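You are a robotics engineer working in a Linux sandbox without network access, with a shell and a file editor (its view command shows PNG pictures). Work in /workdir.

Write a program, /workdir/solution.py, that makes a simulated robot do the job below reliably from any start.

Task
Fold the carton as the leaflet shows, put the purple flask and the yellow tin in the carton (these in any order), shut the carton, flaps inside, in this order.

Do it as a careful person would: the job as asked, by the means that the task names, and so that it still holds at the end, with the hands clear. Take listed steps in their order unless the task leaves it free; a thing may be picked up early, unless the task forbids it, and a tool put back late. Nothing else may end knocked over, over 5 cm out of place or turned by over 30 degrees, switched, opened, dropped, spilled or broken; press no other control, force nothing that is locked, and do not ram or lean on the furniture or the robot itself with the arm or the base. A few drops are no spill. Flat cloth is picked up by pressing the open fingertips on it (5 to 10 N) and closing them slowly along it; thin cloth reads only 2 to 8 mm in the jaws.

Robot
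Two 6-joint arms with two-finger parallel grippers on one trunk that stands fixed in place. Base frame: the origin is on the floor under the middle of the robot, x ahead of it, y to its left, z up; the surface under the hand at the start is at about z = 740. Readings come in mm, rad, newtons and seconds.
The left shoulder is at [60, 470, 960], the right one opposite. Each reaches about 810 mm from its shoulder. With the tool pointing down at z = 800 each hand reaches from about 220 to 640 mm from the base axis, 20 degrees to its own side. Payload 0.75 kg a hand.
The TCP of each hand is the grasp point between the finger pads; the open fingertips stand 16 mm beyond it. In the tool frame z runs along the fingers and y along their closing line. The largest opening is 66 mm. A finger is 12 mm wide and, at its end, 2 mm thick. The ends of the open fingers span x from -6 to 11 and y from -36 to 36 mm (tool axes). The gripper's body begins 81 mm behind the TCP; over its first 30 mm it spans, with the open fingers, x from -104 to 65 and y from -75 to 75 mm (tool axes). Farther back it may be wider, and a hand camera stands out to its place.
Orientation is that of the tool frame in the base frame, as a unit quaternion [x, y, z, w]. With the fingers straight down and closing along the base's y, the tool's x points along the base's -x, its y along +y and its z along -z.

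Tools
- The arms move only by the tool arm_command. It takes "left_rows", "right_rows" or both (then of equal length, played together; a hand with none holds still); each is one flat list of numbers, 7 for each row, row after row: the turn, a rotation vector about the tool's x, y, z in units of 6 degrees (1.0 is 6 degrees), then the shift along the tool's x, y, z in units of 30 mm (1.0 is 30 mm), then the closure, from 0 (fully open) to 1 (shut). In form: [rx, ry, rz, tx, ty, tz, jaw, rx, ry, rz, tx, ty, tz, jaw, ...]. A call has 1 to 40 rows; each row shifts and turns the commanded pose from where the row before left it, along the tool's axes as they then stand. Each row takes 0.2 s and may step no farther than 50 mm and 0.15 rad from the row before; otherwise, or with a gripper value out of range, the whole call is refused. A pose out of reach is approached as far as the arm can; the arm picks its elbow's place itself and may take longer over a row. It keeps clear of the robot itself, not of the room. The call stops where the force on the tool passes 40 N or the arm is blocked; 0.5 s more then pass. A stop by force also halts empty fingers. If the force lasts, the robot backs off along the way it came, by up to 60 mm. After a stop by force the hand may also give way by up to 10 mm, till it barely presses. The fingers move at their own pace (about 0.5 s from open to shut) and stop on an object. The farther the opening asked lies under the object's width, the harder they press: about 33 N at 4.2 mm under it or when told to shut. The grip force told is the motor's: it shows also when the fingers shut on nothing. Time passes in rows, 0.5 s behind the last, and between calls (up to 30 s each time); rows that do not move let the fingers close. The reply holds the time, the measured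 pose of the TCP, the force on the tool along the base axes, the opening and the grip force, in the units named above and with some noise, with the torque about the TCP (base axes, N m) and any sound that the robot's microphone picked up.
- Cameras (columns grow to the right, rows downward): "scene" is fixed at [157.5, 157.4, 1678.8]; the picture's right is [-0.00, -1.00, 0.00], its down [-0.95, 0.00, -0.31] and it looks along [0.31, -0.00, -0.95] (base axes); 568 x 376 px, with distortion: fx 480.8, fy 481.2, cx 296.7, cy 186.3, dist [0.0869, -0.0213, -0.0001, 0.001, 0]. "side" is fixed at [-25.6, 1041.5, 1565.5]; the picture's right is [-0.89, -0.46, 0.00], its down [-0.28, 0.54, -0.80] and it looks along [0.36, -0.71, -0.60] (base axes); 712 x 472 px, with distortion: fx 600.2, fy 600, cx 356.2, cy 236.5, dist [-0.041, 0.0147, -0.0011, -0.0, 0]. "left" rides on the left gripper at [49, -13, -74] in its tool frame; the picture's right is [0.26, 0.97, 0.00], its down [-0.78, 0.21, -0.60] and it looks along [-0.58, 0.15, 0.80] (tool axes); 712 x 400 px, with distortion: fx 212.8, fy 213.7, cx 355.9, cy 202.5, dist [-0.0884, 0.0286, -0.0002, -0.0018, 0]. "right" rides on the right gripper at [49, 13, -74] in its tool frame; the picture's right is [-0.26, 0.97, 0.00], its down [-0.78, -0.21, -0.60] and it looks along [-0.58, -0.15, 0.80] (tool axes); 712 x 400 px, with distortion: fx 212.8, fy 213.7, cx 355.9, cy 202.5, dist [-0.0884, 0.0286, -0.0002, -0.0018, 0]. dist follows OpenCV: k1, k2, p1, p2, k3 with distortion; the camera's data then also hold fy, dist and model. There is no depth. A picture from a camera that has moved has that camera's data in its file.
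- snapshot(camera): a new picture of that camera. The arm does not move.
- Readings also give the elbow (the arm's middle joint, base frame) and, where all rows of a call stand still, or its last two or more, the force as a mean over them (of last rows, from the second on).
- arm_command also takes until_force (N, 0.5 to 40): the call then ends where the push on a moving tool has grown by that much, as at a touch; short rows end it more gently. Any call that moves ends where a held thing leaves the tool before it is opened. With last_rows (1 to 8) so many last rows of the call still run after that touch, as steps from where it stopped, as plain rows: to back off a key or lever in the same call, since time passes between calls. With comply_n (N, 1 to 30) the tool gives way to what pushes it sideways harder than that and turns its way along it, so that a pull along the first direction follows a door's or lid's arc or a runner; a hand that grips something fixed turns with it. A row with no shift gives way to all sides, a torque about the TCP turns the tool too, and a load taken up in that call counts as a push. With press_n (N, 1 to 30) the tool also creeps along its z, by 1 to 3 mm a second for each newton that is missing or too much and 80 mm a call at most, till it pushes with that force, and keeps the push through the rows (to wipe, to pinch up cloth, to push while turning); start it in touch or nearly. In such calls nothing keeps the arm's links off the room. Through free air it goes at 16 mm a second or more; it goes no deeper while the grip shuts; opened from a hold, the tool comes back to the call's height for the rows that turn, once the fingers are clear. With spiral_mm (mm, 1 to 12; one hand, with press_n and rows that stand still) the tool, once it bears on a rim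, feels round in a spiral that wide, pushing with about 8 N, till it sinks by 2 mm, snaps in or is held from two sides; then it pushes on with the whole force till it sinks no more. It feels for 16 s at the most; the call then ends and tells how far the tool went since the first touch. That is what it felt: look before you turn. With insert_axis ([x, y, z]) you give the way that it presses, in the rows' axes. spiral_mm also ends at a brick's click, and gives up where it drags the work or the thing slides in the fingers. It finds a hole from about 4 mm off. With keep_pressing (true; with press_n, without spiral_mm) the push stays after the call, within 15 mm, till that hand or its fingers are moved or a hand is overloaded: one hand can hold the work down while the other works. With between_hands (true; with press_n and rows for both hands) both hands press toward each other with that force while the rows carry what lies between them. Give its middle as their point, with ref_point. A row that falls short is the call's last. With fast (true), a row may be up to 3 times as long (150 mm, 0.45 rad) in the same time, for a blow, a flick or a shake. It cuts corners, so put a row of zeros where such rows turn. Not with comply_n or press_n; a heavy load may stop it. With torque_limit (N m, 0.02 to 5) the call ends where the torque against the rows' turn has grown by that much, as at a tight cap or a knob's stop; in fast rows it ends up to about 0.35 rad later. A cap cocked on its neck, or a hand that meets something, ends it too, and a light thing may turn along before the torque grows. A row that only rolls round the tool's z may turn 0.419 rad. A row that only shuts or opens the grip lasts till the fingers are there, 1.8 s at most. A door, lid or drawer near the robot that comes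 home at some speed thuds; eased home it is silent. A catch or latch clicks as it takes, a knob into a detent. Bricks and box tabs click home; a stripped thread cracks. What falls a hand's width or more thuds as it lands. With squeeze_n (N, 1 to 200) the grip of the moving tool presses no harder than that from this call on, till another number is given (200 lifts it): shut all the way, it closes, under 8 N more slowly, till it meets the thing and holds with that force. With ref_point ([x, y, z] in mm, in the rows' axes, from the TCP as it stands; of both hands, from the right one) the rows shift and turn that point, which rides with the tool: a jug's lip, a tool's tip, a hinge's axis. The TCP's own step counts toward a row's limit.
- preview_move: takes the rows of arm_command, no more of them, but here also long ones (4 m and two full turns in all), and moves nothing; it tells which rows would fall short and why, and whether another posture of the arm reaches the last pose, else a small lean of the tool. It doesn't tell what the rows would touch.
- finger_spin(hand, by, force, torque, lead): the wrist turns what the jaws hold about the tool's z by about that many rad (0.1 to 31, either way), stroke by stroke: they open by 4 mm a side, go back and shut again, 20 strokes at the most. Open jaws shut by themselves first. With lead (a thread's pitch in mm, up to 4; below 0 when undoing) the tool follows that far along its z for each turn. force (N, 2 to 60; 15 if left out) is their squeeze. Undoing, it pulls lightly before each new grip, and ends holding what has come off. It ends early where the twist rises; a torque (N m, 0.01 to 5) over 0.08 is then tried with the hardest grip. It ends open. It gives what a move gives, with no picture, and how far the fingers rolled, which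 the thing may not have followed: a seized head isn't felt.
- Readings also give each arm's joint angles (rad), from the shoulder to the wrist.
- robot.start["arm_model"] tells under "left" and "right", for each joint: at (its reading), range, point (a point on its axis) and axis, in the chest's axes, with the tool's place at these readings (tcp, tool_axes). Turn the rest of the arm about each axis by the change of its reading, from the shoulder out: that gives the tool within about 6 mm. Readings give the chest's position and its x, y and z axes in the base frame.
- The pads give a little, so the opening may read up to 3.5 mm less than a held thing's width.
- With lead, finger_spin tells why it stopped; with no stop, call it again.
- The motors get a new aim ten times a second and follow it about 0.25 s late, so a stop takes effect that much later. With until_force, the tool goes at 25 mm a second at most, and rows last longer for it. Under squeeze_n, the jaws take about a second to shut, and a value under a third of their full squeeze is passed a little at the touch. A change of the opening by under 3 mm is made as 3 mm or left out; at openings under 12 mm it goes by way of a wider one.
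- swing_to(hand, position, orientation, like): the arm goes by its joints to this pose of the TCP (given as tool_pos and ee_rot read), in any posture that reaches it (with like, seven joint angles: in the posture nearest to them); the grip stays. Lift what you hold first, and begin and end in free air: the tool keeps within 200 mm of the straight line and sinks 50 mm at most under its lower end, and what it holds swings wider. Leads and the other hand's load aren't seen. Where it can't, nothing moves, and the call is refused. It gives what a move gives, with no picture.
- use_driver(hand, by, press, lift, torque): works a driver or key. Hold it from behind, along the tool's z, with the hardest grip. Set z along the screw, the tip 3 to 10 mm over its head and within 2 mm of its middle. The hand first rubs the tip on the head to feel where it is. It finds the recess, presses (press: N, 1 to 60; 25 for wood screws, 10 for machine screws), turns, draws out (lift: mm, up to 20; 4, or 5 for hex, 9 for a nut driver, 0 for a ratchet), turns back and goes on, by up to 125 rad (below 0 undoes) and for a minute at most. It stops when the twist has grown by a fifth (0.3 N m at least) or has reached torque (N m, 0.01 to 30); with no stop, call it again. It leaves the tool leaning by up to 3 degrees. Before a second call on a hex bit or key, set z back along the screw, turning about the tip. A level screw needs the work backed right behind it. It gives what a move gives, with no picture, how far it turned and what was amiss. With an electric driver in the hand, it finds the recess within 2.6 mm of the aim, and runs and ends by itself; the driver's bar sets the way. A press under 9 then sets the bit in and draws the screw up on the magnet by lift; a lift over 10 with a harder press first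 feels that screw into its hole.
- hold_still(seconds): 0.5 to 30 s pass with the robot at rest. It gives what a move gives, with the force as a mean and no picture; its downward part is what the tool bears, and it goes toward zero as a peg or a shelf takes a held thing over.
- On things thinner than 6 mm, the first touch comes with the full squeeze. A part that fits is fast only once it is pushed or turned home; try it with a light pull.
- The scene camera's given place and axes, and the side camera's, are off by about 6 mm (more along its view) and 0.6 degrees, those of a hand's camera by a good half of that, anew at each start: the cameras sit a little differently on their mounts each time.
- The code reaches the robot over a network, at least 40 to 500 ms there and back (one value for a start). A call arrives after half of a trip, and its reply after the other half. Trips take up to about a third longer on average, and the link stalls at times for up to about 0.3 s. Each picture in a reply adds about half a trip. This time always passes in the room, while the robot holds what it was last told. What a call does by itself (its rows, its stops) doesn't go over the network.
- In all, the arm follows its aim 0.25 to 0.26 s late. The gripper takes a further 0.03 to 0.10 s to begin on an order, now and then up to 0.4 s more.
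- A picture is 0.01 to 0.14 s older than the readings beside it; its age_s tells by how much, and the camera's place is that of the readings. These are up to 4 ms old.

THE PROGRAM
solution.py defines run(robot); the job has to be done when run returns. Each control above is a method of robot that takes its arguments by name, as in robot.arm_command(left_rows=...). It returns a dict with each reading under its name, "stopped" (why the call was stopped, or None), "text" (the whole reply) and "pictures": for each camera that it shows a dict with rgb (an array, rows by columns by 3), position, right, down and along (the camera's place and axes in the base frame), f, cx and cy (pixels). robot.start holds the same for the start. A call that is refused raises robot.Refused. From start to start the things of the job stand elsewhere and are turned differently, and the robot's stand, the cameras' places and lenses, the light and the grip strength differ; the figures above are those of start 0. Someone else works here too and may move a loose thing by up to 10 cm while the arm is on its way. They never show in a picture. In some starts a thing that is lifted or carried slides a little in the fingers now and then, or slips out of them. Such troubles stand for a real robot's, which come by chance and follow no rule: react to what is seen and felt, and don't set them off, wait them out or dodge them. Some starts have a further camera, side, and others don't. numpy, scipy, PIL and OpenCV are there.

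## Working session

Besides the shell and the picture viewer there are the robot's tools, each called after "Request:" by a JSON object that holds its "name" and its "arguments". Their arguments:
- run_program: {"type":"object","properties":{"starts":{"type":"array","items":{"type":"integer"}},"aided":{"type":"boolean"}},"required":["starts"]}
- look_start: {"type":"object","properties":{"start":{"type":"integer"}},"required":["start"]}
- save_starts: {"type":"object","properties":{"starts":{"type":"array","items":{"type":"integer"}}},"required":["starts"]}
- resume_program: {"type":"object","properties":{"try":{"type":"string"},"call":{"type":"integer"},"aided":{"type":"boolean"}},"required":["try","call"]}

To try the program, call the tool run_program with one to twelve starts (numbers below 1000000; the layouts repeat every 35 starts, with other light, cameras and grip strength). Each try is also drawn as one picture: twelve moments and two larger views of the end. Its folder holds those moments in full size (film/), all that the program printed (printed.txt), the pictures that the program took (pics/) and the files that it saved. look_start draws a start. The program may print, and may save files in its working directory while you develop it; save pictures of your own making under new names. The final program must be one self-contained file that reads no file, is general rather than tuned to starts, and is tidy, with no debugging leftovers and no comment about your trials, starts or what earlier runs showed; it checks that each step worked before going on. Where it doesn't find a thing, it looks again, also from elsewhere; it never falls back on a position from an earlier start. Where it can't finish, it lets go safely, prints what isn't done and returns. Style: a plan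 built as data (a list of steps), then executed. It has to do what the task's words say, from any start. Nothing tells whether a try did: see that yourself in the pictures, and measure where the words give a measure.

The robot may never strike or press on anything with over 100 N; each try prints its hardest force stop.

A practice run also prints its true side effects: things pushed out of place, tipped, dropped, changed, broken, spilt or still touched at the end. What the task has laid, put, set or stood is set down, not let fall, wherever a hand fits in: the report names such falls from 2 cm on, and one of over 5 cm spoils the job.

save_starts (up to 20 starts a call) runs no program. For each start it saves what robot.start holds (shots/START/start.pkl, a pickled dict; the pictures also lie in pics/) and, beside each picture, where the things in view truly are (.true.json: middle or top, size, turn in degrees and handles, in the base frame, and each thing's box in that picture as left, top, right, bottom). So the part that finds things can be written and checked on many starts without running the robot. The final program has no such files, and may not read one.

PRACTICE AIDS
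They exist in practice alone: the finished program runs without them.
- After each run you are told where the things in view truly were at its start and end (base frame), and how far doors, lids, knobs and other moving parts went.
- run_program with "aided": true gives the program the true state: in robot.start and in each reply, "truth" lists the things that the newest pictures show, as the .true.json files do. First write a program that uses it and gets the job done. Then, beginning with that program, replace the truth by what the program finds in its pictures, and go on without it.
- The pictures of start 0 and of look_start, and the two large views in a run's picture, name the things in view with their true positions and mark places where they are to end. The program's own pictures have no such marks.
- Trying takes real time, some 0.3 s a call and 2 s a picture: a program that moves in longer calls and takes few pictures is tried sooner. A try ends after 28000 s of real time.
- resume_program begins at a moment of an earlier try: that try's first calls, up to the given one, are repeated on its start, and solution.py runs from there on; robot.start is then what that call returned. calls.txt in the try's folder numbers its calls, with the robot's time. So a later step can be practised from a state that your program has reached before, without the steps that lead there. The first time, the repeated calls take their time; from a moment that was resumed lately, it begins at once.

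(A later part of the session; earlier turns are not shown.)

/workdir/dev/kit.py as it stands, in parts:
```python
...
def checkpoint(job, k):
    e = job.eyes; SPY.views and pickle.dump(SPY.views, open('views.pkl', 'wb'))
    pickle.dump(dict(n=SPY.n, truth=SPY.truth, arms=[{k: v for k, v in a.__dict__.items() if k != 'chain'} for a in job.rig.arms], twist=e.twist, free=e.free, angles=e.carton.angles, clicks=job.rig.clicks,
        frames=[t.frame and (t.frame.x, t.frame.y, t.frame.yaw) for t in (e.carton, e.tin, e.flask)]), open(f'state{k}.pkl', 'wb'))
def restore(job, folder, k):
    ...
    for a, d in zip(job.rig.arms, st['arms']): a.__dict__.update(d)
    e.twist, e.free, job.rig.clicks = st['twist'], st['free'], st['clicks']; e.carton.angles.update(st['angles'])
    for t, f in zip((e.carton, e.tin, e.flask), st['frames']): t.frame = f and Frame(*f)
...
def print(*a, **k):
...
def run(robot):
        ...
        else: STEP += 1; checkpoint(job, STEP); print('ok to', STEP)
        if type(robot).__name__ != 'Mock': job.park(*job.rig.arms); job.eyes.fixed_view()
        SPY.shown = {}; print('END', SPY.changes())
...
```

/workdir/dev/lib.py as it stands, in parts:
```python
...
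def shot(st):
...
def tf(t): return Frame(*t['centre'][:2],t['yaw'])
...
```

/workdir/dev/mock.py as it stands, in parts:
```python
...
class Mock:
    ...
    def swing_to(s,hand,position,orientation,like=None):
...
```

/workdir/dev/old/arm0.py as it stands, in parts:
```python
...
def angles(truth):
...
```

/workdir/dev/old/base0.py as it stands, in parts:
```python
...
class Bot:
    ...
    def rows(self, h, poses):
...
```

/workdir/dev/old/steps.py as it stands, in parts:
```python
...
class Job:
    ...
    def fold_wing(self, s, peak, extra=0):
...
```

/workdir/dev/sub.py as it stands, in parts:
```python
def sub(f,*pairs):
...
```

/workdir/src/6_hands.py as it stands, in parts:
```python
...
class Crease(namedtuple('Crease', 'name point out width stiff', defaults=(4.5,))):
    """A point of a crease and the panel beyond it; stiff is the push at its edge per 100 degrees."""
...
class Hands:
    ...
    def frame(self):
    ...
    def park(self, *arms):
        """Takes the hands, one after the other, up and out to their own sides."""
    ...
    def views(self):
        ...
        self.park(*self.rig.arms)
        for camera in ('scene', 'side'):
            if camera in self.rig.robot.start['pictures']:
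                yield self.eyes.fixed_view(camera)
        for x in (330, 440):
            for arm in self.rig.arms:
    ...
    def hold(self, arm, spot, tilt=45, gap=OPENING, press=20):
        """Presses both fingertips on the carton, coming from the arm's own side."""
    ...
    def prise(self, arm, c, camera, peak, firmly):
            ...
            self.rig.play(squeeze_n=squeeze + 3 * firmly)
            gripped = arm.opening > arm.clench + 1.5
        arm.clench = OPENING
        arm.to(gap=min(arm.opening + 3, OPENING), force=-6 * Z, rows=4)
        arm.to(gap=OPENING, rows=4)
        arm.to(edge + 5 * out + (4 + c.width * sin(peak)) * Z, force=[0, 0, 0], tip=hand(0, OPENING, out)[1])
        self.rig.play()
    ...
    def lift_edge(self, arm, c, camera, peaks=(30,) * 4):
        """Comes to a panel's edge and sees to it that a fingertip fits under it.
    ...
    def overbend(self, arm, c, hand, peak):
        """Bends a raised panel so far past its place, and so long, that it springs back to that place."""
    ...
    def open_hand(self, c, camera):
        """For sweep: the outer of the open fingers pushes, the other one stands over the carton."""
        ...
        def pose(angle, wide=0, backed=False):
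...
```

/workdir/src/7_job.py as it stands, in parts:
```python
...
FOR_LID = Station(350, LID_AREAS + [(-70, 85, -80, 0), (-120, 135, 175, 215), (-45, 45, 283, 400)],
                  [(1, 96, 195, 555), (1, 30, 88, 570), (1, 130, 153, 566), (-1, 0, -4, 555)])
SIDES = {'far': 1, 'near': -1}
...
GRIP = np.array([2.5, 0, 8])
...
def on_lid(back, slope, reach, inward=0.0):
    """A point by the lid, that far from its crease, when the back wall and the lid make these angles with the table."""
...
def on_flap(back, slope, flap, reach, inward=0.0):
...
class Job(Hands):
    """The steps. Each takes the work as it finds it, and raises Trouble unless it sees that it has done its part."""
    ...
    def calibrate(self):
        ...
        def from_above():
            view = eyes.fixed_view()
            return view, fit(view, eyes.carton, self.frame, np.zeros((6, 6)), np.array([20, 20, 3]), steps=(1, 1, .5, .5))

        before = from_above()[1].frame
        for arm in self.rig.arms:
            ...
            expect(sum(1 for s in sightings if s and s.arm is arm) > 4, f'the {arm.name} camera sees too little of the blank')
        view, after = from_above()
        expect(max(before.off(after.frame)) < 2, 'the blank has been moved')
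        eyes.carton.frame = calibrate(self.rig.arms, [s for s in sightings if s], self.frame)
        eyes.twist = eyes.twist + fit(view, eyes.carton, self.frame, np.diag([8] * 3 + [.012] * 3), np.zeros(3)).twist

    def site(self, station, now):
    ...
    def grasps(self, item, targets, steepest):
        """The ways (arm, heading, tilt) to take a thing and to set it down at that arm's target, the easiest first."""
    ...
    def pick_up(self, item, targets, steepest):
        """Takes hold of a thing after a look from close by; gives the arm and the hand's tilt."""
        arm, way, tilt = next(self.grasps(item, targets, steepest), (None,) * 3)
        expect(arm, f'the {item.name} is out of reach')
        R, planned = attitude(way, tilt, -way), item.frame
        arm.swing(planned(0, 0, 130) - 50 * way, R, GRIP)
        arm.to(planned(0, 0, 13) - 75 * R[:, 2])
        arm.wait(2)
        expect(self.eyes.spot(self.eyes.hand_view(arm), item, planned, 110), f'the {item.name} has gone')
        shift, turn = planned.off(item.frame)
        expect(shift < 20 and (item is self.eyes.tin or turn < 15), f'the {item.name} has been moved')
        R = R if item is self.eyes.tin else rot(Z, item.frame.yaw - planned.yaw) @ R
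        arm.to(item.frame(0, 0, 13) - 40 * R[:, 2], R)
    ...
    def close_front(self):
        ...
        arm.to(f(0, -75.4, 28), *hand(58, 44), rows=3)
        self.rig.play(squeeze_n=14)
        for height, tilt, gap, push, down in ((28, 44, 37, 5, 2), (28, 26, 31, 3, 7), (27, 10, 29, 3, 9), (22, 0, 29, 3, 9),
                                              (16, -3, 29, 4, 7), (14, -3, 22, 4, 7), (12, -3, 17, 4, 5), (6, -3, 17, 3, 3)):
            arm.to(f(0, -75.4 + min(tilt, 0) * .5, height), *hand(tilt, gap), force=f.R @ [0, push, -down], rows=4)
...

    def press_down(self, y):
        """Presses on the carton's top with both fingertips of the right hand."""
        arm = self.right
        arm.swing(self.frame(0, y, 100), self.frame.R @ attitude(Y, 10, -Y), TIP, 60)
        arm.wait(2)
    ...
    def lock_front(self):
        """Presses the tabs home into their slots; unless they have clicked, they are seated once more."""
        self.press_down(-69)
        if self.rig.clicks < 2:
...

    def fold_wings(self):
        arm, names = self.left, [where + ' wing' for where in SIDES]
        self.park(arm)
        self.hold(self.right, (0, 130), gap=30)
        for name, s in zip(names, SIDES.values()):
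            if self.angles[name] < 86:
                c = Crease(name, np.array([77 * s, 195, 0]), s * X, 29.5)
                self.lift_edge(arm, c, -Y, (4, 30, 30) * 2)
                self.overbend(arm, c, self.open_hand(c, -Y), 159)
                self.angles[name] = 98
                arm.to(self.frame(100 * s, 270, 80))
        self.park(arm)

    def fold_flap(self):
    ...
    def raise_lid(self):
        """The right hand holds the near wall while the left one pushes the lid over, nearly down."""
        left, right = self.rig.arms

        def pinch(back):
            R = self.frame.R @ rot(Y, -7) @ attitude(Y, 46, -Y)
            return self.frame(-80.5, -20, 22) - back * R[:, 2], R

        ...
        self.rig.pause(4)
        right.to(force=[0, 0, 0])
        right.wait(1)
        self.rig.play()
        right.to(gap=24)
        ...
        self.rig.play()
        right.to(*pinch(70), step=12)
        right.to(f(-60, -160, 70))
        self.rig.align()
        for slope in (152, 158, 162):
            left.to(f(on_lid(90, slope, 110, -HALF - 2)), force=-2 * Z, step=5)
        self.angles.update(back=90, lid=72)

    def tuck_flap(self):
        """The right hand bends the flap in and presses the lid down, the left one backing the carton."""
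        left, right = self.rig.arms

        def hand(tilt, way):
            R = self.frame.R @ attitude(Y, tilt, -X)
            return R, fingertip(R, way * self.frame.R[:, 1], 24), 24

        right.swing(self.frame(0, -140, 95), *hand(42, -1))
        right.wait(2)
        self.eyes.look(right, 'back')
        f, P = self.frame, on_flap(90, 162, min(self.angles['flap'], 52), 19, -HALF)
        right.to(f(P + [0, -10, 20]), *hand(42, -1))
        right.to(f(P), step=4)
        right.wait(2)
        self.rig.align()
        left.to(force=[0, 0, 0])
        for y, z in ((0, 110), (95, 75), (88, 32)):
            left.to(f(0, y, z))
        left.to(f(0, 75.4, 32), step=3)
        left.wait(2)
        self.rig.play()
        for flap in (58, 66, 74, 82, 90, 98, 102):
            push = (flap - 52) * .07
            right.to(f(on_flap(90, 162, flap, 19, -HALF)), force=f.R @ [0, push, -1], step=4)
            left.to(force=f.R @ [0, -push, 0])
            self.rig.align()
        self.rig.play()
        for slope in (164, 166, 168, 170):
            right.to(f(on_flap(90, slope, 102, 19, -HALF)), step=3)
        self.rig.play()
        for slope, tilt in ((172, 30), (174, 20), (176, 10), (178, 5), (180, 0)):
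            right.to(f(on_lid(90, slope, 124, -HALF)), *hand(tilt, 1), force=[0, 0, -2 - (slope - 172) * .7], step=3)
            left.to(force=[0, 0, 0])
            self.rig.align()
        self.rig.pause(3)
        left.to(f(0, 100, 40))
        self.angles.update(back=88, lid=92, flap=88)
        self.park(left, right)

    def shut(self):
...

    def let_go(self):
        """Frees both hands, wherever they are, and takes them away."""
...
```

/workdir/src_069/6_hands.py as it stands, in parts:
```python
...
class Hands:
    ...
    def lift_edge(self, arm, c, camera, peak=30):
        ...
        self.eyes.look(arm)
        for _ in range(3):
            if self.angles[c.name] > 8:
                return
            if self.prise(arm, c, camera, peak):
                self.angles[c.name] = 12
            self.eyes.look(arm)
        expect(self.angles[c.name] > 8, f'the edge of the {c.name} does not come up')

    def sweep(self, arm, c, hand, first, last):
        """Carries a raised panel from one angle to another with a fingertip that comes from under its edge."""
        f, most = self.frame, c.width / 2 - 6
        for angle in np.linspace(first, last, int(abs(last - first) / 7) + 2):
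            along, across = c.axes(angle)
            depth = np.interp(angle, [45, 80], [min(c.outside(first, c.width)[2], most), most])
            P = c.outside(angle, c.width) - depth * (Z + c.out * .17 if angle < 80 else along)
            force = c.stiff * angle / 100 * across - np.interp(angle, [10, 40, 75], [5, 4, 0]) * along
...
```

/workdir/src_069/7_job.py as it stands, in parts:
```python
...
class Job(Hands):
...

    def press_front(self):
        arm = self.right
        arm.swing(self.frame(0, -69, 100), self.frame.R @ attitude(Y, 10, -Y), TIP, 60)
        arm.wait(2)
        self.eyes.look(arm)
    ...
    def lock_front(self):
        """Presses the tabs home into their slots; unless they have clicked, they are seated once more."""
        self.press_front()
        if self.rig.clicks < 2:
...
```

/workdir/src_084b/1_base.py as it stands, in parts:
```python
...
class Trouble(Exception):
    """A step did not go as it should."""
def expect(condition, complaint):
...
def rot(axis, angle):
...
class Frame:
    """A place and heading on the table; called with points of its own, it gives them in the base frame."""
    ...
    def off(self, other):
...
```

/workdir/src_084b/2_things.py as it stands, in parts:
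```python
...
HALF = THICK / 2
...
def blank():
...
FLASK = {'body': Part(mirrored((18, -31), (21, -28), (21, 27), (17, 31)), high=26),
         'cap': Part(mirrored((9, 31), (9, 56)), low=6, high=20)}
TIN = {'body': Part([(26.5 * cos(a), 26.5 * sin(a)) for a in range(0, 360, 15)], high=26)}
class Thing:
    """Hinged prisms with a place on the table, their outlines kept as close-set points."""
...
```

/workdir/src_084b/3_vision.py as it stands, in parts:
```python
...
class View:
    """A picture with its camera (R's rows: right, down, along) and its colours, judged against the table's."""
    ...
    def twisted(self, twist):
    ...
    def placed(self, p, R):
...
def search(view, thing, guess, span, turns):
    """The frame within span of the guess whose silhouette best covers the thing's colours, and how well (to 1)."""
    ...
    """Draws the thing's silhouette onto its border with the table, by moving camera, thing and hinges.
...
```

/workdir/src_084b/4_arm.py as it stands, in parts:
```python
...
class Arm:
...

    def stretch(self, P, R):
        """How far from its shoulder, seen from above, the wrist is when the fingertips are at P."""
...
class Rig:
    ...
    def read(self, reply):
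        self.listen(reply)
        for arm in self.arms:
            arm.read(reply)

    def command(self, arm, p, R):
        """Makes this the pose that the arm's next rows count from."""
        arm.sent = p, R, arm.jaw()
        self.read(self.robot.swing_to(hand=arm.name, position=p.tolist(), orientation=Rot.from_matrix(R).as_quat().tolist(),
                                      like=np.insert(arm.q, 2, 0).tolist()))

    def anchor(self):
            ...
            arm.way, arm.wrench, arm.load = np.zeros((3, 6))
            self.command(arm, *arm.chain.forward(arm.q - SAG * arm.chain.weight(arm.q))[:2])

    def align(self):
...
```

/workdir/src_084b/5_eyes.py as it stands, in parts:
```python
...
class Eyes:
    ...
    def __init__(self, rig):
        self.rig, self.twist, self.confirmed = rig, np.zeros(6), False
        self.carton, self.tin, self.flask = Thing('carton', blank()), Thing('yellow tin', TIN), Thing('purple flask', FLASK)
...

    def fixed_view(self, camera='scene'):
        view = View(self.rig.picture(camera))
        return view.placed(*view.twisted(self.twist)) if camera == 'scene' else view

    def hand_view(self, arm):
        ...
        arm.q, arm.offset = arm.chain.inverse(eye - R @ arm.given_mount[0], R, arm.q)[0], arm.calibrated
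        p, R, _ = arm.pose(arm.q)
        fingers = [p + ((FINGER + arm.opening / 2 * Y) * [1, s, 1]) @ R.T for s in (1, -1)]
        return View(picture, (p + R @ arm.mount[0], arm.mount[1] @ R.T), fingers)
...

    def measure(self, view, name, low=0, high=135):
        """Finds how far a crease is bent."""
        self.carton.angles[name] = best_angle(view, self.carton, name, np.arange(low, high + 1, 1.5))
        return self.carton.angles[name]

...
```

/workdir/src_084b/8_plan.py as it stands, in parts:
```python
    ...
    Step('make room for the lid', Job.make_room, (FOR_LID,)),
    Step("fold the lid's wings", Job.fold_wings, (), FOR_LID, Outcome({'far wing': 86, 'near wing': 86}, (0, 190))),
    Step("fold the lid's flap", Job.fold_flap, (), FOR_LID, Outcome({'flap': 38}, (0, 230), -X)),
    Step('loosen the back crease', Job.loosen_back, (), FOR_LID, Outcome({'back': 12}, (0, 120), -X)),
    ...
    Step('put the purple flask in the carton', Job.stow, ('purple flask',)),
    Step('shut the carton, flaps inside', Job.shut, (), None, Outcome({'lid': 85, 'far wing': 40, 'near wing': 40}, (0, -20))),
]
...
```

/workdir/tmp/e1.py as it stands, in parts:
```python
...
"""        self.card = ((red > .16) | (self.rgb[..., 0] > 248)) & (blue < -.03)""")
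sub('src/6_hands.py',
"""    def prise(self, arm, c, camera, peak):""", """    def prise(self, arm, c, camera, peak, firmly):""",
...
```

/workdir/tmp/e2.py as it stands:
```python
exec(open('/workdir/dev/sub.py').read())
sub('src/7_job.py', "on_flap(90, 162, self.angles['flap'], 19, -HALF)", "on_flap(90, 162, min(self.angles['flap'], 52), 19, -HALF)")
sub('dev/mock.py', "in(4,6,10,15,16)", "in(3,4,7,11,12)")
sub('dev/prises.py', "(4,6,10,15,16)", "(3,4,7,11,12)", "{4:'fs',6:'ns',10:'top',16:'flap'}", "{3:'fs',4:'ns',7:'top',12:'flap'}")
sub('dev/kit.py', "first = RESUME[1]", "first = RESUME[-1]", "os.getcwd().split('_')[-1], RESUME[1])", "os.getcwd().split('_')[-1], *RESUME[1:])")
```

```bash
cd /workdir; python3 - <<'E'
exec(open('/workdir/dev/sub.py').read())
sub('src/4_arm.py',
'''    def command(self, arm, p, R):
        """Makes this the pose that the arm's next rows count from."""
        arm.sent = p, R, arm.jaw()
        self.read(self.robot.swing_to(hand=arm.name, position=p.tolist(), orientation=Rot.from_matrix(R).as_quat().tolist(),
                                      like=np.insert(arm.q, 2, 0).tolist()))
''','''    def command(self, poses):
        """Makes these the poses that the arms' next rows count from; a stop of either arm undoes that for both."""
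        for _ in range(3):
            stops = []
            for arm, (p, R, *_) in zip(self.arms, poses):
                arm.sent = p, R, arm.jaw()
                reply = self.robot.swing_to(hand=arm.name, position=p.tolist(), like=np.insert(arm.q, 2, 0).tolist(),
                                            orientation=Rot.from_matrix(R).as_quat().tolist())
                self.read(reply)
                stops.append(reply['stopped'])
            if not any(stops):
                return
        raise Trouble('the arms do not come to rest')
''',
'''            self.command(arm, *arm.chain.forward(arm.q - SAG * arm.chain.weight(arm.q))[:2])
''','''        self.command([arm.chain.forward(arm.q - SAG * arm.chain.weight(arm.q)) for arm in self.arms])
''',
'''                for arm in self.arms:
                    self.command(arm, *rows[arm][first - 1][:2])
''','''                self.command([rows[arm][first - 1] for arm in self.arms])
''',
'''    def stretch(self, P, R):''','''    def lag(self):
        """From where the tool's point is wished to where it is."""
        p, R, _ = self.pose(self.q)
        return p + R @ self.tip - self.wish()

    def stretch(self, P, R):''')
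sub('src/5_eyes.py',
"self.rig, self.twist, self.confirmed = rig, np.zeros(6), False",
"self.rig, self.confirmed = rig, False\n        self.twists = {camera: np.zeros(6) for camera in ('scene', 'side') if camera in rig.robot.start['pictures']}",
"""    def fixed_view(self, camera='scene'):
        view = View(self.rig.picture(camera))
        return view.placed(*view.twisted(self.twist)) if camera == 'scene' else view
""","""    def fixed_view(self, camera):
        view = View(self.rig.picture(camera))
        return view.placed(*view.twisted(self.twists[camera]))
""",
"""        p, R, _ = arm.pose(arm.q)
        fingers =""","""        expect(np.linalg.norm(arm.lag()) < 15, f'the {arm.name} hand has not come to its place')
        p, R, _ = arm.pose(arm.q)
        fingers =""",
'''    def measure(self, view, name, low=0, high=135):
        """Finds how far a crease is bent."""
        self.carton.angles[name] = best_angle(view, self.carton, name, np.arange(low, high + 1, 1.5))
''','''    def measure(self, view, name):
        """Finds how far a crease is bent."""
        self.carton.angles[name] = best_angle(view, self.carton, name, np.arange(0, 97 if name == 'lid' else 136, 1.5))
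''')
sub('src/6_hands.py',
"""        for camera in ('scene', 'side'):
            if camera in self.rig.robot.start['pictures']:
                yield self.eyes.fixed_view(camera)
""","""        for camera in self.eyes.twists:
            yield self.eyes.fixed_view(camera)
""",
"""            gripped = arm.opening > arm.clench + 1.5
        arm.clench = OPENING
""","""            gripped = arm.opening > arm.clench + 1.5
            arm.clench = arm.opening - 1.5
            arm.to(force=-13 * Z - 4 * out)
        arm.clench = OPENING
""")
sub('src/7_job.py',
"view = eyes.fixed_view()\n","view = eyes.fixed_view('scene')\n",
"""        view, after = from_above()
        expect(max(before.off(after.frame)) < 2, 'the blank has been moved')
""","""        expect(max(before.off(from_above())) < 2, 'the blank has been moved')
""",
"""            return view, fit(view, eyes.carton, self.frame, np.zeros((6, 6)), np.array([20, 20, 3]), steps=(1, 1, .5, .5))
""","""            return fit(view, eyes.carton, self.frame, np.zeros((6, 6)), np.array([20, 20, 3]), steps=(1, 1, .5, .5)).frame
""",
"before = from_above()[1].frame","before = from_above()",
"""        eyes.twist = eyes.twist + fit(view, eyes.carton, self.frame, np.diag([8] * 3 + [.012] * 3), np.zeros(3)).twist
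""","""        for camera, twist in eyes.twists.items():
            twist += fit(eyes.fixed_view(camera), eyes.carton, self.frame, np.diag([8] * 3 + [.012] * 3), np.zeros(3),
                         steps=(2, 2, 1, 1, .5)).twist
""",
'''        arm, way, tilt = next(self.grasps(item, targets, steepest), (None,) * 3)
        expect(arm, f'the {item.name} is out of reach')
        R, planned = attitude(way, tilt, -way), item.frame
        arm.swing(planned(0, 0, 130) - 50 * way, R, GRIP)
        arm.to(planned(0, 0, 13) - 75 * R[:, 2])
        arm.wait(2)
        expect(self.eyes.spot(self.eyes.hand_view(arm), item, planned, 110), f'the {item.name} has gone')
        shift, turn = planned.off(item.frame)
        expect(shift < 20 and (item is self.eyes.tin or turn < 15), f'the {item.name} has been moved')
''','''        for _ in range(3):
            arm, way, tilt = next(self.grasps(item, targets, steepest), (None,) * 3)
            expect(arm, f'the {item.name} is out of reach')
            R, planned = attitude(way, tilt, -way), item.frame
            arm.swing(planned(0, 0, 130) - 50 * way, R, GRIP)
            arm.to(planned(0, 0, 13) - 75 * R[:, 2])
            arm.wait(2)
            expect(self.eyes.spot(self.eyes.hand_view(arm), item, planned, 110), f'the {item.name} has gone')
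            shift, turn = planned.off(item.frame)
            if shift < 20 and (item is self.eyes.tin or turn < 15):
                break
            self.park(arm)
        else:
            raise Trouble(f'the {item.name} keeps moving')
''',
'''    def fold_wings(self):
        arm, names = self.left, [where + ' wing' for where in SIDES]
        self.park(arm)
        self.hold(self.right, (0, 130), gap=30)
        for name, s in zip(names, SIDES.values()):
            if self.angles[name] < 86:
                c = Crease(name, np.array([77 * s, 195, 0]), s * X, 29.5)
                self.lift_edge(arm, c, -Y, (4, 30, 30) * 2)
                self.overbend(arm, c, self.open_hand(c, -Y), 159)
                self.angles[name] = 98
                arm.to(self.frame(100 * s, 270, 80))
        self.park(arm)
''','''    def fold_wing(self, where):
        s, arm = SIDES[where], self.left
        c = Crease(where + ' wing', np.array([77 * s, 195, 0]), s * X, 29.5)
        self.park(arm)
        self.hold(self.right, (0, 130), gap=44)
        self.lift_edge(arm, c, -Y, (4, 30, 30) * 2)
        self.overbend(arm, c, self.open_hand(c, -Y), 159)
        self.park(arm)
''',
'''        """The right hand holds the near wall while the left one pushes the lid over, nearly down."""
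        left, right = self.rig.arms

        def pinch(back):
            R = self.frame.R @ rot(Y, -7) @ attitude(Y, 46, -Y)
''','''        """The right hand holds the near wall, leaning out of the flap's way, while the left one pushes the lid over."""
        left, right = self.rig.arms

        def pinch(back, lean=-7):
            R = self.frame.R @ rot(Y, lean) @ attitude(Y, 46, -Y)
''',
'''        right.to(force=[0, 0, 0])
        right.wait(1)
''','''        right.to(*pinch(0, 0), force=[0, 0, 0], rows=5)
        right.wait(1)
''',
'''        right.to(*pinch(70), step=12)
        right.to(f(-60, -160, 70))
        self.rig.align()
        for slope in (152, 158, 162):
            left.to(f(on_lid(90, slope, 110, -HALF - 2)), force=-2 * Z, step=5)
        self.angles.update(back=90, lid=72)
''','''        right.to(*pinch(70), step=12)
        right.to(f(-60, -160, 70))
        self.rig.align()
        self.angles.update(back=90, lid=56)
''')
s=open('/workdir/src/7_job.py').read()
a=s.index('    def tuck_flap(self):');b=s.index('    def let_go(self):')
s=s[:a]+'''    def tuck_flap(self):
        """The right hand bends the flap in and presses the lid down, the left one backing the carton."""
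        left, right = self.rig.arms
        first = np.clip(90 + self.angles['lid'], 162, 167)

        def hand(tilt, way):
            R = self.frame.R @ attitude(Y, tilt, -X)
            return R, fingertip(R, way * self.frame.R[:, 1], 24), 24

        left.swing(self.frame(on_lid(90, 146, 118, -HALF - 2)), self.frame.R @ attitude(-Y, 46, -X), TIP, 0)
        for slope in (152, 158, 162):
            left.to(self.frame(on_lid(90, slope, 110, -HALF - 2)), force=-2 * Z, step=5)
        self.angles.update(back=90, lid=first - 90)
        right.swing(self.frame(0, -140, 95), *hand(42, -1))
        right.wait(2)
        self.eyes.look(right, 'back')
        f, P = self.frame, on_flap(90, first, 50, 20, -HALF)
        right.to(f(P + [0, -10, 20]), *hand(42, -1))
        right.to(f(P), step=4)
        right.wait(2)
        self.rig.align()
        left.to(force=[0, 0, 0])
        for y, z in ((0, 110), (95, 75), (88, 32)):
            left.to(f(0, y, z))
        left.to(f(0, 75.4, 32), step=3)
        left.wait(2)
        self.rig.play()
        for flap in (58, 66, 74, 82, 90, 98, 106):
            push = (flap - 50) * .12
            right.to(f(on_flap(90, first, flap, 20, -HALF)), force=f.R @ [0, push, 0], step=4)
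            left.to(force=f.R @ [0, -push, 0])
            self.rig.align()
        right.wait(3)
        self.rig.play()
        right.to(f(on_flap(90, 170, 104, 20, -HALF)), force=f.R @ [0, 5, -1], step=3)
        left.to(force=f.R @ [0, -5, 0])
        self.rig.play()
        expect(right.lag()[2] < 4, "the flap has caught on the front wall")
        for slope, tilt in ((172, 30), (174, 20), (176, 10), (178, 5), (180, 0)):
            right.to(f(on_lid(90, slope, 124, -HALF)), *hand(tilt, 1), force=[0, 0, -2 - (slope - 172) * .7], step=3)
            left.to(force=[0, 0, 0])
            self.rig.align()
        self.rig.pause(3)
        left.to(f(0, 100, 40))
        self.angles.update(back=88, lid=92, flap=88)
        self.park(left, right)

    def shut(self):
        if self.angles['lid'] < 58:
            self.raise_lid()
        self.tuck_flap()
        self.rig.pause(4)

'''+s[b:]
open('/workdir/src/7_job.py','w').write(s)
sub('src/7_job.py','''    def press_down(self, y):
        """Presses on the carton's top with both fingertips of the right hand."""
        arm = self.right
''','''    def press_front(self):
        """Presses on the front wall's top with both fingertips of the right hand."""
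        arm, y = self.right, -69
''','self.press_down(-69)','self.press_front()')
sub('src/8_plan.py',
'''    Step("fold the lid's wings", Job.fold_wings, (), FOR_LID, Outcome({'far wing': 86, 'near wing': 86}, (0, 190))),
''','''    Step("fold the lid's far wing", Job.fold_wing, ('far',), FOR_LID, Outcome({'far wing': 86}, (0, 190))),
    Step("fold the lid's near wing", Job.fold_wing, ('near',), FOR_LID, Outcome({'near wing': 86}, (0, 190))),
''',
"Outcome({'lid': 85, 'far wing': 40, 'near wing': 40}, (0, -20))),","\n         Outcome({'lid': 85, 'flap': 55, 'far wing': 40, 'near wing': 40}, (0, -20))),",
"None, \n","None,\n")
sub('dev/kit.py',"twist=e.twist,","twists=e.twists,","e.twist, e.free, job.rig.clicks = st['twist'], st['free'], st['clicks']","e.free, job.rig.clicks = st['free'], st['clicks']; e.twists.update(st.get('twists') or {'scene': st['twist']})",
"job.eyes.fixed_view()","job.eyes.fixed_view('scene')")
E
grep -n "fixed_view\|twist" dev/mock.py | head; python3 - <<'E'
exec(open('/workdir/dev/lib.py').read())
import glob
# side camera calibration on the saved starts
for st in range(20):
    d,T=shot(st)
    if 'side' not in d['pictures']: continue
    v=View(d['pictures']['side']);c=Thing('carton',blank());F=tf(T['carton'])
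    r=fit(v,c,F,np.diag([8]*3+[.012]*3),np.zeros(3),steps=(2,2,1,1,.5));v2=v.placed(*v.twisted(r.twist))
    out=[]
    for name,parts in(('yellow tin',TIN),('purple flask',FLASK)):
        t=tf(T[name]);t=Frame(*t(0,-12,0)[:2],t.yaw) if name[0]=='p' else t
        for vv in(v,v2):
            f,s=search(vv,Thing(name,parts),t,40,[0]);out.append('%.0f(%.2f)'%(f.off(t)[0],s))
    print(st,r.agreed,r.denied,*out)
E
```

```text
28:        eyes.spot,eyes.fixed_view,eyes.hand_view,eyes.look,eyes.measure=spot,seen,seen,seen,measure
0 266 0 15(0.94) 1(0.93) 11(0.67) 1(0.66)
1 262 0 2(0.87) 2(0.88) 3(0.70) 2(0.71)
2 232 0 6(0.91) 1(0.91) 4(0.69) 1(0.68)
3 224 0 7(0.96) 1(0.97) 7(0.77) 1(0.76)
4 283 0 18(0.89) 1(0.90) 12(0.70) 1(0.72)
5 233 0 13(0.73) 1(0.73) 14(0.27) 1(0.28)
6 243 0 11(0.71) 1(0.71) 15(0.77) 4(0.77)
7 288 0 1(0.95) 1(0.95) 2(0.73) 4(0.72)
8 249 0 7(0.85) 1(0.86) 8(0.59) 1(0.60)
9 281 1 6(0.58) 3(0.59) 3(0.70) 1(0.71)
10 250 0 6(0.75) 2(0.75) 7(0.68) 4(0.66)
11 211 0 6(0.91) 3(0.91) 7(0.59) 6(0.60)
12 214 0 9(0.91) 1(0.92) 12(0.63) 2(0.63)
13 202 0 4(0.91) 2(0.91) 7(0.68) 3(0.68)
14 255 0 26(0.90) 1(0.92) 32(0.53) 3(0.55)
15 251 0 12(0.87) 2(0.87) 10(0.67) 1(0.67)
16 271 0 2(0.97) 1(0.96) 2(0.70) 2(0.70)
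17 218 1 11(0.96) 1(0.95) 8(0.65) 1(0.63)
18 140 5 1(0.94) 2(0.94) 4(0.68) 3(0.68)
19 269 0 4(0.95) 1(0.95) 4(0.69) 1(0.69)
```

```bash
cd /workdir; python3 - <<'E'
exec(open('/workdir/dev/sub.py').read())
sub('src/5_eyes.py',"np.linalg.norm(arm.lag()) < 15","np.linalg.norm(arm.lag()) < 20")
sub('src/7_job.py',"""        self.rig.play(squeeze_n=14)
        for height""","""        self.rig.play(squeeze_n=14)
        expect(arm.lag()[2] < 8, 'the finger has caught on the front wall')
        for height""",'"the flap has caught on the front wall"',"'the flap has caught on the front wall'")
E
cat dev/mock.py | head -60; dev/b.sh; time python3 dev/mock.py 1 19 2>&1 | tail -12
```

```text
"""contact-free stand-in for the robot: catches crashes, reach problems and near misses before a real try"""
import sys,pickle,glob,json,os,numpy as np,cv2
from scipy.spatial.transform import Rotation as Rot
from scipy.spatial import cKDTree
def box(x,y,z,n=12): return np.array([(a,b,c) for a in np.linspace(*x,2+int((x[1]-x[0])/n)) for b in np.linspace(*y,2+int((y[1]-y[0])/n)) for c in np.linspace(*z,2+int((z[1]-z[0])/n))])
D405=np.array([(-100-12*u+36*v,y,-88-18*u-23*v) for u in(0,.5,1) for v in np.linspace(0,1,5) for y in(-21,-7,7,21)])
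BODY=np.vstack([box((-21,21),(-75,75),(-100,-81),9),box((20,65),(-22,22),(-88,-70),9),D405,box((-70,-28),(-18,18),(-135,-118)),box((-30,30),(-30,30),(-235,-100),15)])
class Mock:
    class Refused(Exception): pass
    def __init__(s,st):
        s.start=pickle.load(open(f'/workdir/shots/{st}/start.pkl','rb'));s.T={}
        for f in glob.glob(f'/workdir/shots/{st}/pics/*.true.json'):
            t=json.load(open(f))
            for x in (t if isinstance(t,list) else t['things']): s.T[x['name']]=x
        s.start.setdefault('text','');s.t=0;s.worst={};s.notes=[]
    def attach(s,g):
        s.g=g;job=s.job=g['JOB'];eyes=job.eyes;s.arms={a.name:a for a in job.rig.arms};Frame=g['Frame']
        s.q={h:a.q for h,a in s.arms.items()};s.cmd={h:a.sent[:2] for h,a in s.arms.items()}
        s.true={n:Frame(*s.T[n]['centre'][:2],s.T[n]['yaw']) for n in('carton','yellow tin','purple flask')}
        f=s.true['purple flask'];s.true['purple flask']=Frame(*f(0,-12,0)[:2],f.yaw)
        view=g['View'](s.start['pictures']['scene']);view.table|=g['grown']((view.light<-.55)&~view.purple,2)>0
        def spot(v,t,*a):
            if t.frame is None or t.name!='carton': t.frame=s.true[t.name]
            return True
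        def seen(*a): job.rig.play(); s.t+=.5; return view
        want={'top':65,'inner':2,'flap':50,'back':19,'far wing':98,'near wing':98}
        def measure(v,n,**k): eyes.carton.angles[n]=want.get(n,87); return eyes.carton.angles[n]
        eyes.spot,eyes.fixed_view,eyes.hand_view,eyes.look,eyes.measure=spot,seen,seen,seen,measure
        eyes.sight=lambda arm:(seen(),g['Sighting'](arm,0,0,0,0,0))[1]
        g['calibrate']=lambda *a:eyes.carton.frame;g['fit']=lambda *a,**k:g['Fit'](eyes.carton.frame,0,np.zeros(6),0,0,0,0)
        carry=job.carry
        def carried(arm,tilt,item,path):
            way=arm.pose(arm.aim)[1][:,2];flip=way@item.frame.R[:,1]*-arm.side<0
            s.true[item.name]=Frame(*path[-1][:2],180*flip);s.notes.append('%s%s%d(%.0f,%.0f)'%(item.name[0],arm.name[0].upper(),tilt,*path[-1][:2]));carry(arm,tilt,item,path)
        job.carry=carried
        slide=g['Job'].slide
        s.last=None
    def note(s,key,value,limit):
        if value<limit and value<s.worst.get((s.g['STEP'],key),1e9): s.worst[s.g['STEP'],key]=value
    def reply(s):
        r={k:v for k,v in s.start.items() if k not in('pictures','arm_model')}; r.update(text='click',stopped=None,clock=s.t,pictures={})
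        f=s.job.frame
        if f and f is not s.last: s.last=f; s.notes.append('C%d(%.0f,%.0f)'%(s.g['STEP'],f.x,f.y))
        for h,a in s.arms.items():
            p,R=a.chain.forward(a.aim)[:2]; r[h+'_joint angles']=np.insert(a.aim,2,0).tolist(); r[h+'_tool_pos']=p.tolist(); r[h+'_ee_rot']=Rot.from_matrix(R).as_quat().tolist(); r[h+'_opening']=a.gap+3*(s.g['STEP'] in(3,4,7,11,12) and 50<a.gap<57)
        return r
    def swing_to(s,hand,position,orientation,like=None):
        s.cmd[hand]=(np.array(position),Rot.from_quat(orientation).as_matrix()); s.t+=1; return s.reply()
    def arm_command(s,left_rows=None,right_rows=None,**kw):
        rows={h:np.reshape(r,(-1,7)) for h,r in(('left',left_rows),('right',right_rows)) if r is not None};n=len(next(iter(rows.values())));assert n<=40 and all(len(r)==n for r in rows.values())
        for k in range(n):
            for h in rows:
                r=rows[h][k];ch=s.arms[h].chain;p,R=s.cmd[h]; assert np.linalg.norm(r[:3])*np.radians(6)<=.15 and np.linalg.norm(r[3:6])*30<=50 and 0<=r[6]<=1,(h,r)
                s.cmd[h]=(p+R@r[3:6]*30,R@Rot.from_rotvec(np.radians(6)*r[:3]).as_matrix()); q,e=ch.inverse(*s.cmd[h],s.q[h])
                s.note('reach '+h[0],-e,-1);s.note('jump '+h[0],-np.abs(q-s.q[h]).max()*100,-30);s.note('q5 '+h[0],q[4]*100,25);s.q[h]=q
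            if k%2==0 or k==n-1:
                B={}
                for h,a in s.arms.items():
                    p,R=a.chain.forward(s.q[h]+s.g['SAG']*a.chain.weight(s.q[h]))[:2];B[h]=p+np.vstack([BODY,s.g['FINGER']+[0,15,0],(s.g['FINGER']+[0,15,0])*[1,-1,1]])@R.T
                    if h in rows: near=B[h][B[h][:,2]<836];s.note('platform '+h[0],near[:,0].min()-178 if len(near) else 99,12)
1 1355s C1(316,5) pL24(522,300) C3(310,44) C4(370,48) C7(286,40) C11(362,-20) yR12(335,7) pL18(392,-14) Trouble with "fold the lid's flap": the edge of the flap does not come up Trouble with "shut the carton, flaps inside": the flap rests at 50 degrees FAILED 17 shut the carton, flaps inside | 4:platform l=11 8:jump r=-32 11:hands=15 12:hands=9 17:hands=13
19 1328s C1(371,47) C3(310,52) C4(370,52) C7(290,32) C11(362,-28) yR24(335,-1) pL18(392,-38) Trouble with "fold the lid's flap": the edge of the flap does not come up Trouble with "shut the carton, flaps inside": the flap rests at 50 degrees FAILED 17 shut the carton, flaps inside | 4:platform l=11 8:jump r=-31 11:hands=15 12:hands=10 17:hands=13
real	0m44.828s
user	0m44.871s
sys	0m0.128s
```

```bash
cd /workdir; sed -i "s/in(3,4,7,11,12)/in(3,4,7,11,12,13)/; s/'flap':50/'flap':56/" dev/mock.py
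```

```text
(no output)
```

Request:
{"name": "run_program", "arguments": {"starts": [1,2,4,5,6,8,9,10,11,13,14,19], "aided": true}}

```text
start 1: the program ran to its end; ended at 1330 s after 372 calls; force stops 0; side effects: none; picture: runs/087_start1/film.png
truly, at the start (base frame, mm): carton middle [316.0, 5.0, 741.0], turned -34.0 degrees; purple flask middle [518.0, -2.0, 753.0], turned -115.0 degrees; carton inside top [317.0, 6.0, 743.0], turned -34.0 degrees; yellow tin middle [519.0, -137.0, 753.0], turned -158.0 degrees; carton lid middle [416.0, 156.0, 741.0], turned to 0.0 degrees (shut 90.0, open 0.0); carton back wall middle [367.0, 82.0, 741.0], turned to -0.0 degrees (shut 90.0, open 0.0); carton left lid wing middle [342.0, 208.0, 741.0], turned to 0.0 degrees (shut 90.0, open 0.0); carton right lid wing middle [494.0, 107.0, 741.0], turned to 0.0 degrees (shut 90.0, open 0.0); carton lid flap middle [463.0, 225.0, 741.0], turned to 0.0 degrees (shut 90.0, open 0.0); carton left back ear middle [284.0, 138.0, 741.0], turned to 0.0 degrees (shut 90.0, open 0.0); carton right back ear middle [450.0, 26.0, 741.0], turned to 0.0 degrees (shut 90.0, open 0.0); carton left side middle [232.0, 61.0, 741.0], turned to 0.0 degrees (shut 90.0, open 0.0); carton right side middle [399.0, -51.0, 741.0], turned to 0.0 degrees (shut 90.0, open 0.0); carton right front ear middle [347.0, -129.0, 741.0], turned to 0.0 degrees (shut 90.0, open 0.0); carton front wall middle [264.0, -73.0, 741.0], turned to -0.0 degrees (shut 90.0, open 0.0); carton wall top middle [251.0, -91.0, 741.0], turned to 0.0 degrees (shut 90.0, open 0.0)
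truly, at the end (base frame, mm): carton middle [365.0, -44.0, 741.0], turned 0.0 degrees; purple flask middle [391.0, -46.0, 756.0], turned 179.0 degrees; carton inside top [365.0, -42.0, 743.0], turned 0.0 degrees; yellow tin middle [326.0, -20.0, 756.0], turned -158.0 degrees; orange roller middle [322.0, -390.0, 755.0], turned -180.0 degrees; orange roller middle [376.0, -390.0, 755.0], turned 0.0 degrees; turntable base middle [389.0, -545.0, 764.0], turned -90.0 degrees; brass pinion middle [225.0, -460.0, 750.0], turned 90.0 degrees; orange roller middle [434.0, -390.0, 755.0], turned -180.0 degrees; blue gear middle [225.0, -395.0, 750.0], turned 90.0 degrees; battery cell middle [351.0, -322.0, 752.0], turned -90.0 degrees; parts board middle [405.0, -350.0, 743.0], turned -90.0 degrees; orange roller middle [490.0, -390.0, 755.0], turned -180.0 degrees; speed knob middle [225.0, -625.0, 750.0], turned 90.0 degrees; purple t-shirt middle [384.0, 659.0, 758.0], its own corners (two of the hem, then the upper outer ends) [[167.0, 774.0, 742.0], [217.0, 477.0, 742.0], [482.0, 414.0, 743.0], [499.0, 803.0, 748.0]], the middle of its top edge [551.0, 667.0, 747.0], 34% lying open; large gear middle [225.0, -315.0, 752.0], turned 90.0 degrees
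truly, parts that move: carton lid turns from 90 (shut) to 0 (open) degrees: 0 at the start, -0.3 to 94.6 on the way, 94.6 at the end; carton back wall turns from 90 (shut) to 0 (open) degrees: -0 at the start, -0.4 to 90.8 on the way, 86.9 at the end; carton left lid wing turns from 90 (shut) to 0 (open) degrees: 0 at the start, 0 to 163.6 on the way, 95.6 at the end; carton right lid wing turns from 90 (shut) to 0 (open) degrees: 0 at the start, 0 to 172 on the way, 101.4 at the end; carton lid flap turns from 90 (shut) to 0 (open) degrees: 0 at the start, 0 to 137.8 on the way, 84.8 at the end; carton left back ear turns from 90 (shut) to 0 (open) degrees: 0 at the start, -14.9 to 158.6 on the way, 89.8 at the end; carton right back ear turns from 90 (shut) to 0 (open) degrees: 0 at the start, -17.3 to 158.2 on the way, 89.4 at the end; carton left side turns from 90 (shut) to 0 (open) degrees: 0 at the start, 0 to 141.3 on the way, 89.5 at the end
ok to 18
END carton=365,-44,741,0,0 pflask=391,-46,756,179,0 ytin=326,-20,756,-158,0 lid=95 back=87 nwing=96 fwing=101 flap=85 nbear=90 fbear=89 nside=90 fside=90 ffear=90 front=89 top=81 nfear=90 inner=98

start 2: the program ran to its end; ended at 1271 s after 376 calls; force stops 0; side effects: none; picture: runs/087_start2/film.png
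truly, at the start (base frame, mm): carton middle [273.0, -9.0, 741.0], turned -6.0 degrees; purple flask middle [495.0, 59.0, 753.0], turned 24.0 degrees; carton inside top [273.0, -7.0, 743.0], turned -6.0 degrees; yellow tin middle [454.0, -102.0, 753.0], turned -42.0 degrees; carton right back ear middle [382.0, 74.0, 741.0], turned to 0.0 degrees (shut 90.0, open 0.0); carton back wall middle [282.0, 84.0, 741.0], turned to -0.0 degrees (shut 90.0, open 0.0); carton right lid wing middle [382.0, 165.0, 741.0], turned to 0.0 degrees (shut 90.0, open 0.0); carton lid middle [291.0, 172.0, 741.0], turned to 0.0 degrees (shut 90.0, open 0.0); carton right side middle [373.0, -18.0, 741.0], turned to 0.0 degrees (shut 90.0, open 0.0); carton inner wall middle [260.0, -146.0, 741.0], turned to 0.0 degrees (shut 90.0, open 0.0); carton wall top middle [262.0, -124.0, 741.0], turned to 0.0 degrees (shut 90.0, open 0.0); carton right front ear middle [364.0, -112.0, 741.0], turned to 0.0 degrees (shut 90.0, open 0.0); carton front wall middle [264.0, -101.0, 741.0], turned to -0.0 degrees (shut 90.0, open 0.0); carton lid flap middle [299.0, 255.0, 741.0], turned to 0.0 degrees (shut 90.0, open 0.0); carton left back ear middle [182.0, 93.0, 741.0], turned to 0.0 degrees (shut 90.0, open 0.0); carton left lid wing middle [200.0, 183.0, 741.0], turned to 0.0 degrees (shut 90.0, open 0.0)
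truly, at the end (base frame, mm): carton middle [356.0, -40.0, 741.0], turned 0.0 degrees; purple flask middle [389.0, -34.0, 756.0], turned 0.0 degrees; carton inside top [356.0, -38.0, 743.0], turned 0.0 degrees; yellow tin middle [326.0, -13.0, 756.0], turned -43.0 degrees; orange roller middle [322.0, -390.0, 755.0], turned -180.0 degrees; orange roller middle [376.0, -390.0, 755.0], turned 0.0 degrees; turntable base middle [389.0, -545.0, 764.0], turned -90.0 degrees; brass pinion middle [225.0, -460.0, 750.0], turned 90.0 degrees; orange roller middle [434.0, -390.0, 755.0], turned -180.0 degrees; blue gear middle [225.0, -395.0, 750.0], turned 90.0 degrees; battery cell middle [351.0, -322.0, 752.0], turned -90.0 degrees; parts board middle [405.0, -350.0, 743.0], turned -90.0 degrees; orange roller middle [490.0, -390.0, 755.0], turned -180.0 degrees; purple t-shirt middle [384.0, 659.0, 758.0], its own corners (two of the hem, then the upper outer ends) [[167.0, 774.0, 742.0], [217.0, 477.0, 742.0], [482.0, 414.0, 743.0], [499.0, 803.0, 748.0]], the middle of its top edge [551.0, 667.0, 747.0], 34% lying open; speed knob middle [225.0, -625.0, 750.0], turned 90.0 degrees; large gear middle [225.0, -315.0, 752.0], turned 90.0 degrees
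truly, parts that move: carton right back ear turns from 90 (shut) to 0 (open) degrees: 0 at the start, -21.2 to 158.5 on the way, 89.5 at the end; carton back wall turns from 90 (shut) to 0 (open) degrees: -0 at the start, -0.4 to 90.7 on the way, 86.8 at the end; carton right lid wing turns from 90 (shut) to 0 (open) degrees: 0 at the start, 0 to 172 on the way, 100.9 at the end; carton lid turns from 90 (shut) to 0 (open) degrees: 0 at the start, -0.4 to 93.8 on the way, 93.8 at the end; carton right side turns from 90 (shut) to 0 (open) degrees: 0 at the start, 0 to 143.6 on the way, 89.1 at the end; carton inner wall turns from 90 (shut) to 0 (open) degrees: 0 at the start, -1 to 107.3 on the way, 96.9 at the end; carton wall top turns from 90 (shut) to 0 (open) degrees: 0 at the start, -0.1 to 113.3 on the way, 82 at the end; carton right front ear turns from 90 (shut) to 0 (open) degrees: 0 at the start, -21.2 to 149 on the way, 89.5 at the end
Trouble with "bend the inner wall": the left camera does not show the carton
ok to 18
END carton=356,-40,741,0,0 pflask=389,-34,756,0,0 ytin=326,-13,756,-43,0 fbear=90 back=87 fwing=101 lid=94 fside=89 inner=97 top=82 ffear=90 front=89 flap=86 nbear=89 nwing=96 nside=89 nfear=90

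start 4: the program ran to its end; ended at 1079 s after 345 calls; force stops 0; side effects: none; picture: runs/087_start4/film.png
truly, at the start (base frame, mm): carton middle [344.0, -38.0, 741.0], turned 6.0 degrees; purple flask middle [524.0, 21.0, 753.0], turned 123.0 degrees; carton inside top [344.0, -36.0, 743.0], turned 6.0 degrees; yellow tin middle [525.0, -186.0, 753.0], turned -146.0 degrees; carton lid middle [324.0, 142.0, 741.0], turned to 0.0 degrees (shut 90.0, open 0.0); carton back wall middle [334.0, 55.0, 741.0], turned to -0.0 degrees (shut 90.0, open 0.0); carton right lid wing middle [414.0, 155.0, 741.0], turned to 0.0 degrees (shut 90.0, open 0.0); carton left lid wing middle [233.0, 135.0, 741.0], turned to 0.0 degrees (shut 90.0, open 0.0); carton right back ear middle [434.0, 65.0, 741.0], turned to 0.0 degrees (shut 90.0, open 0.0); carton lid flap middle [314.0, 225.0, 741.0], turned to 0.0 degrees (shut 90.0, open 0.0); carton inner wall middle [360.0, -175.0, 741.0], turned to 0.0 degrees (shut 90.0, open 0.0); carton left back ear middle [234.0, 43.0, 741.0], turned to 0.0 degrees (shut 90.0, open 0.0); carton wall top middle [357.0, -153.0, 741.0], turned to 0.0 degrees (shut 90.0, open 0.0); carton front wall middle [355.0, -130.0, 741.0], turned to -0.0 degrees (shut 90.0, open 0.0); carton left front ear middle [255.0, -143.0, 741.0], turned to 0.0 degrees (shut 90.0, open 0.0); battery cell middle [350.0, -372.0, 752.0], turned -90.0 degrees
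truly, at the end (base frame, mm): carton middle [360.0, -14.0, 741.0], turned 2.0 degrees; carton inside top [360.0, -12.0, 743.0], turned 2.0 degrees; yellow tin middle [327.0, 8.0, 756.0], turned -147.0 degrees; orange roller middle [322.0, -440.0, 755.0], turned 180.0 degrees; orange roller middle [376.0, -440.0, 755.0], turned 0.0 degrees; battery cell middle [350.0, -372.0, 752.0], turned -90.0 degrees; orange roller middle [434.0, -440.0, 755.0], turned 180.0 degrees; parts board middle [405.0, -400.0, 743.0], turned -90.0 degrees; blue gear middle [225.0, -445.0, 750.0], turned 90.0 degrees; brass pinion middle [225.0, -510.0, 750.0], turned 90.0 degrees; purple t-shirt middle [384.0, 609.0, 758.0], its own corners (two of the hem, then the upper outer ends) [[167.0, 723.0, 742.0], [217.0, 427.0, 742.0], [482.0, 364.0, 743.0], [499.0, 753.0, 748.0]], the middle of its top edge [551.0, 617.0, 747.0], 34% lying open; turntable base middle [389.0, -595.0, 764.0], turned -90.0 degrees; large gear middle [225.0, -365.0, 752.0], turned 90.0 degrees; orange roller middle [490.0, -440.0, 755.0], turned 180.0 degrees; battery cell middle [460.0, -372.0, 752.0], turned -90.0 degrees; speed knob middle [225.0, -675.0, 750.0], turned 90.0 degrees
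truly, parts that move: carton lid turns from 90 (shut) to 0 (open) degrees: 0 at the start, -0.5 to 94.8 on the way, 94.8 at the end; carton back wall turns from 90 (shut) to 0 (open) degrees: -0 at the start, -0.4 to 90.7 on the way, 86.8 at the end; carton right lid wing turns from 90 (shut) to 0 (open) degrees: 0 at the start, 0 to 172 on the way, 99.8 at the end; carton left lid wing turns from 90 (shut) to 0 (open) degrees: 0 at the start, 0 to 166.8 on the way, 96.3 at the end; carton right back ear turns from 90 (shut) to 0 (open) degrees: 0 at the start, -21.1 to 152.5 on the way, 89.2 at the end; carton lid flap turns from 90 (shut) to 0 (open) degrees: 0 at the start, 0 to 117.7 on the way, 84.5 at the end; carton inner wall turns from 90 (shut) to 0 (open) degrees: 0 at the start, -1.2 to 98.6 on the way, 94.3 at the end; carton left back ear turns from 90 (shut) to 0 (open) degrees: 0 at the start, -19 to 140.1 on the way, 89.2 at the end
Trouble with "shut the carton, flaps inside": the right camera does not show the carton
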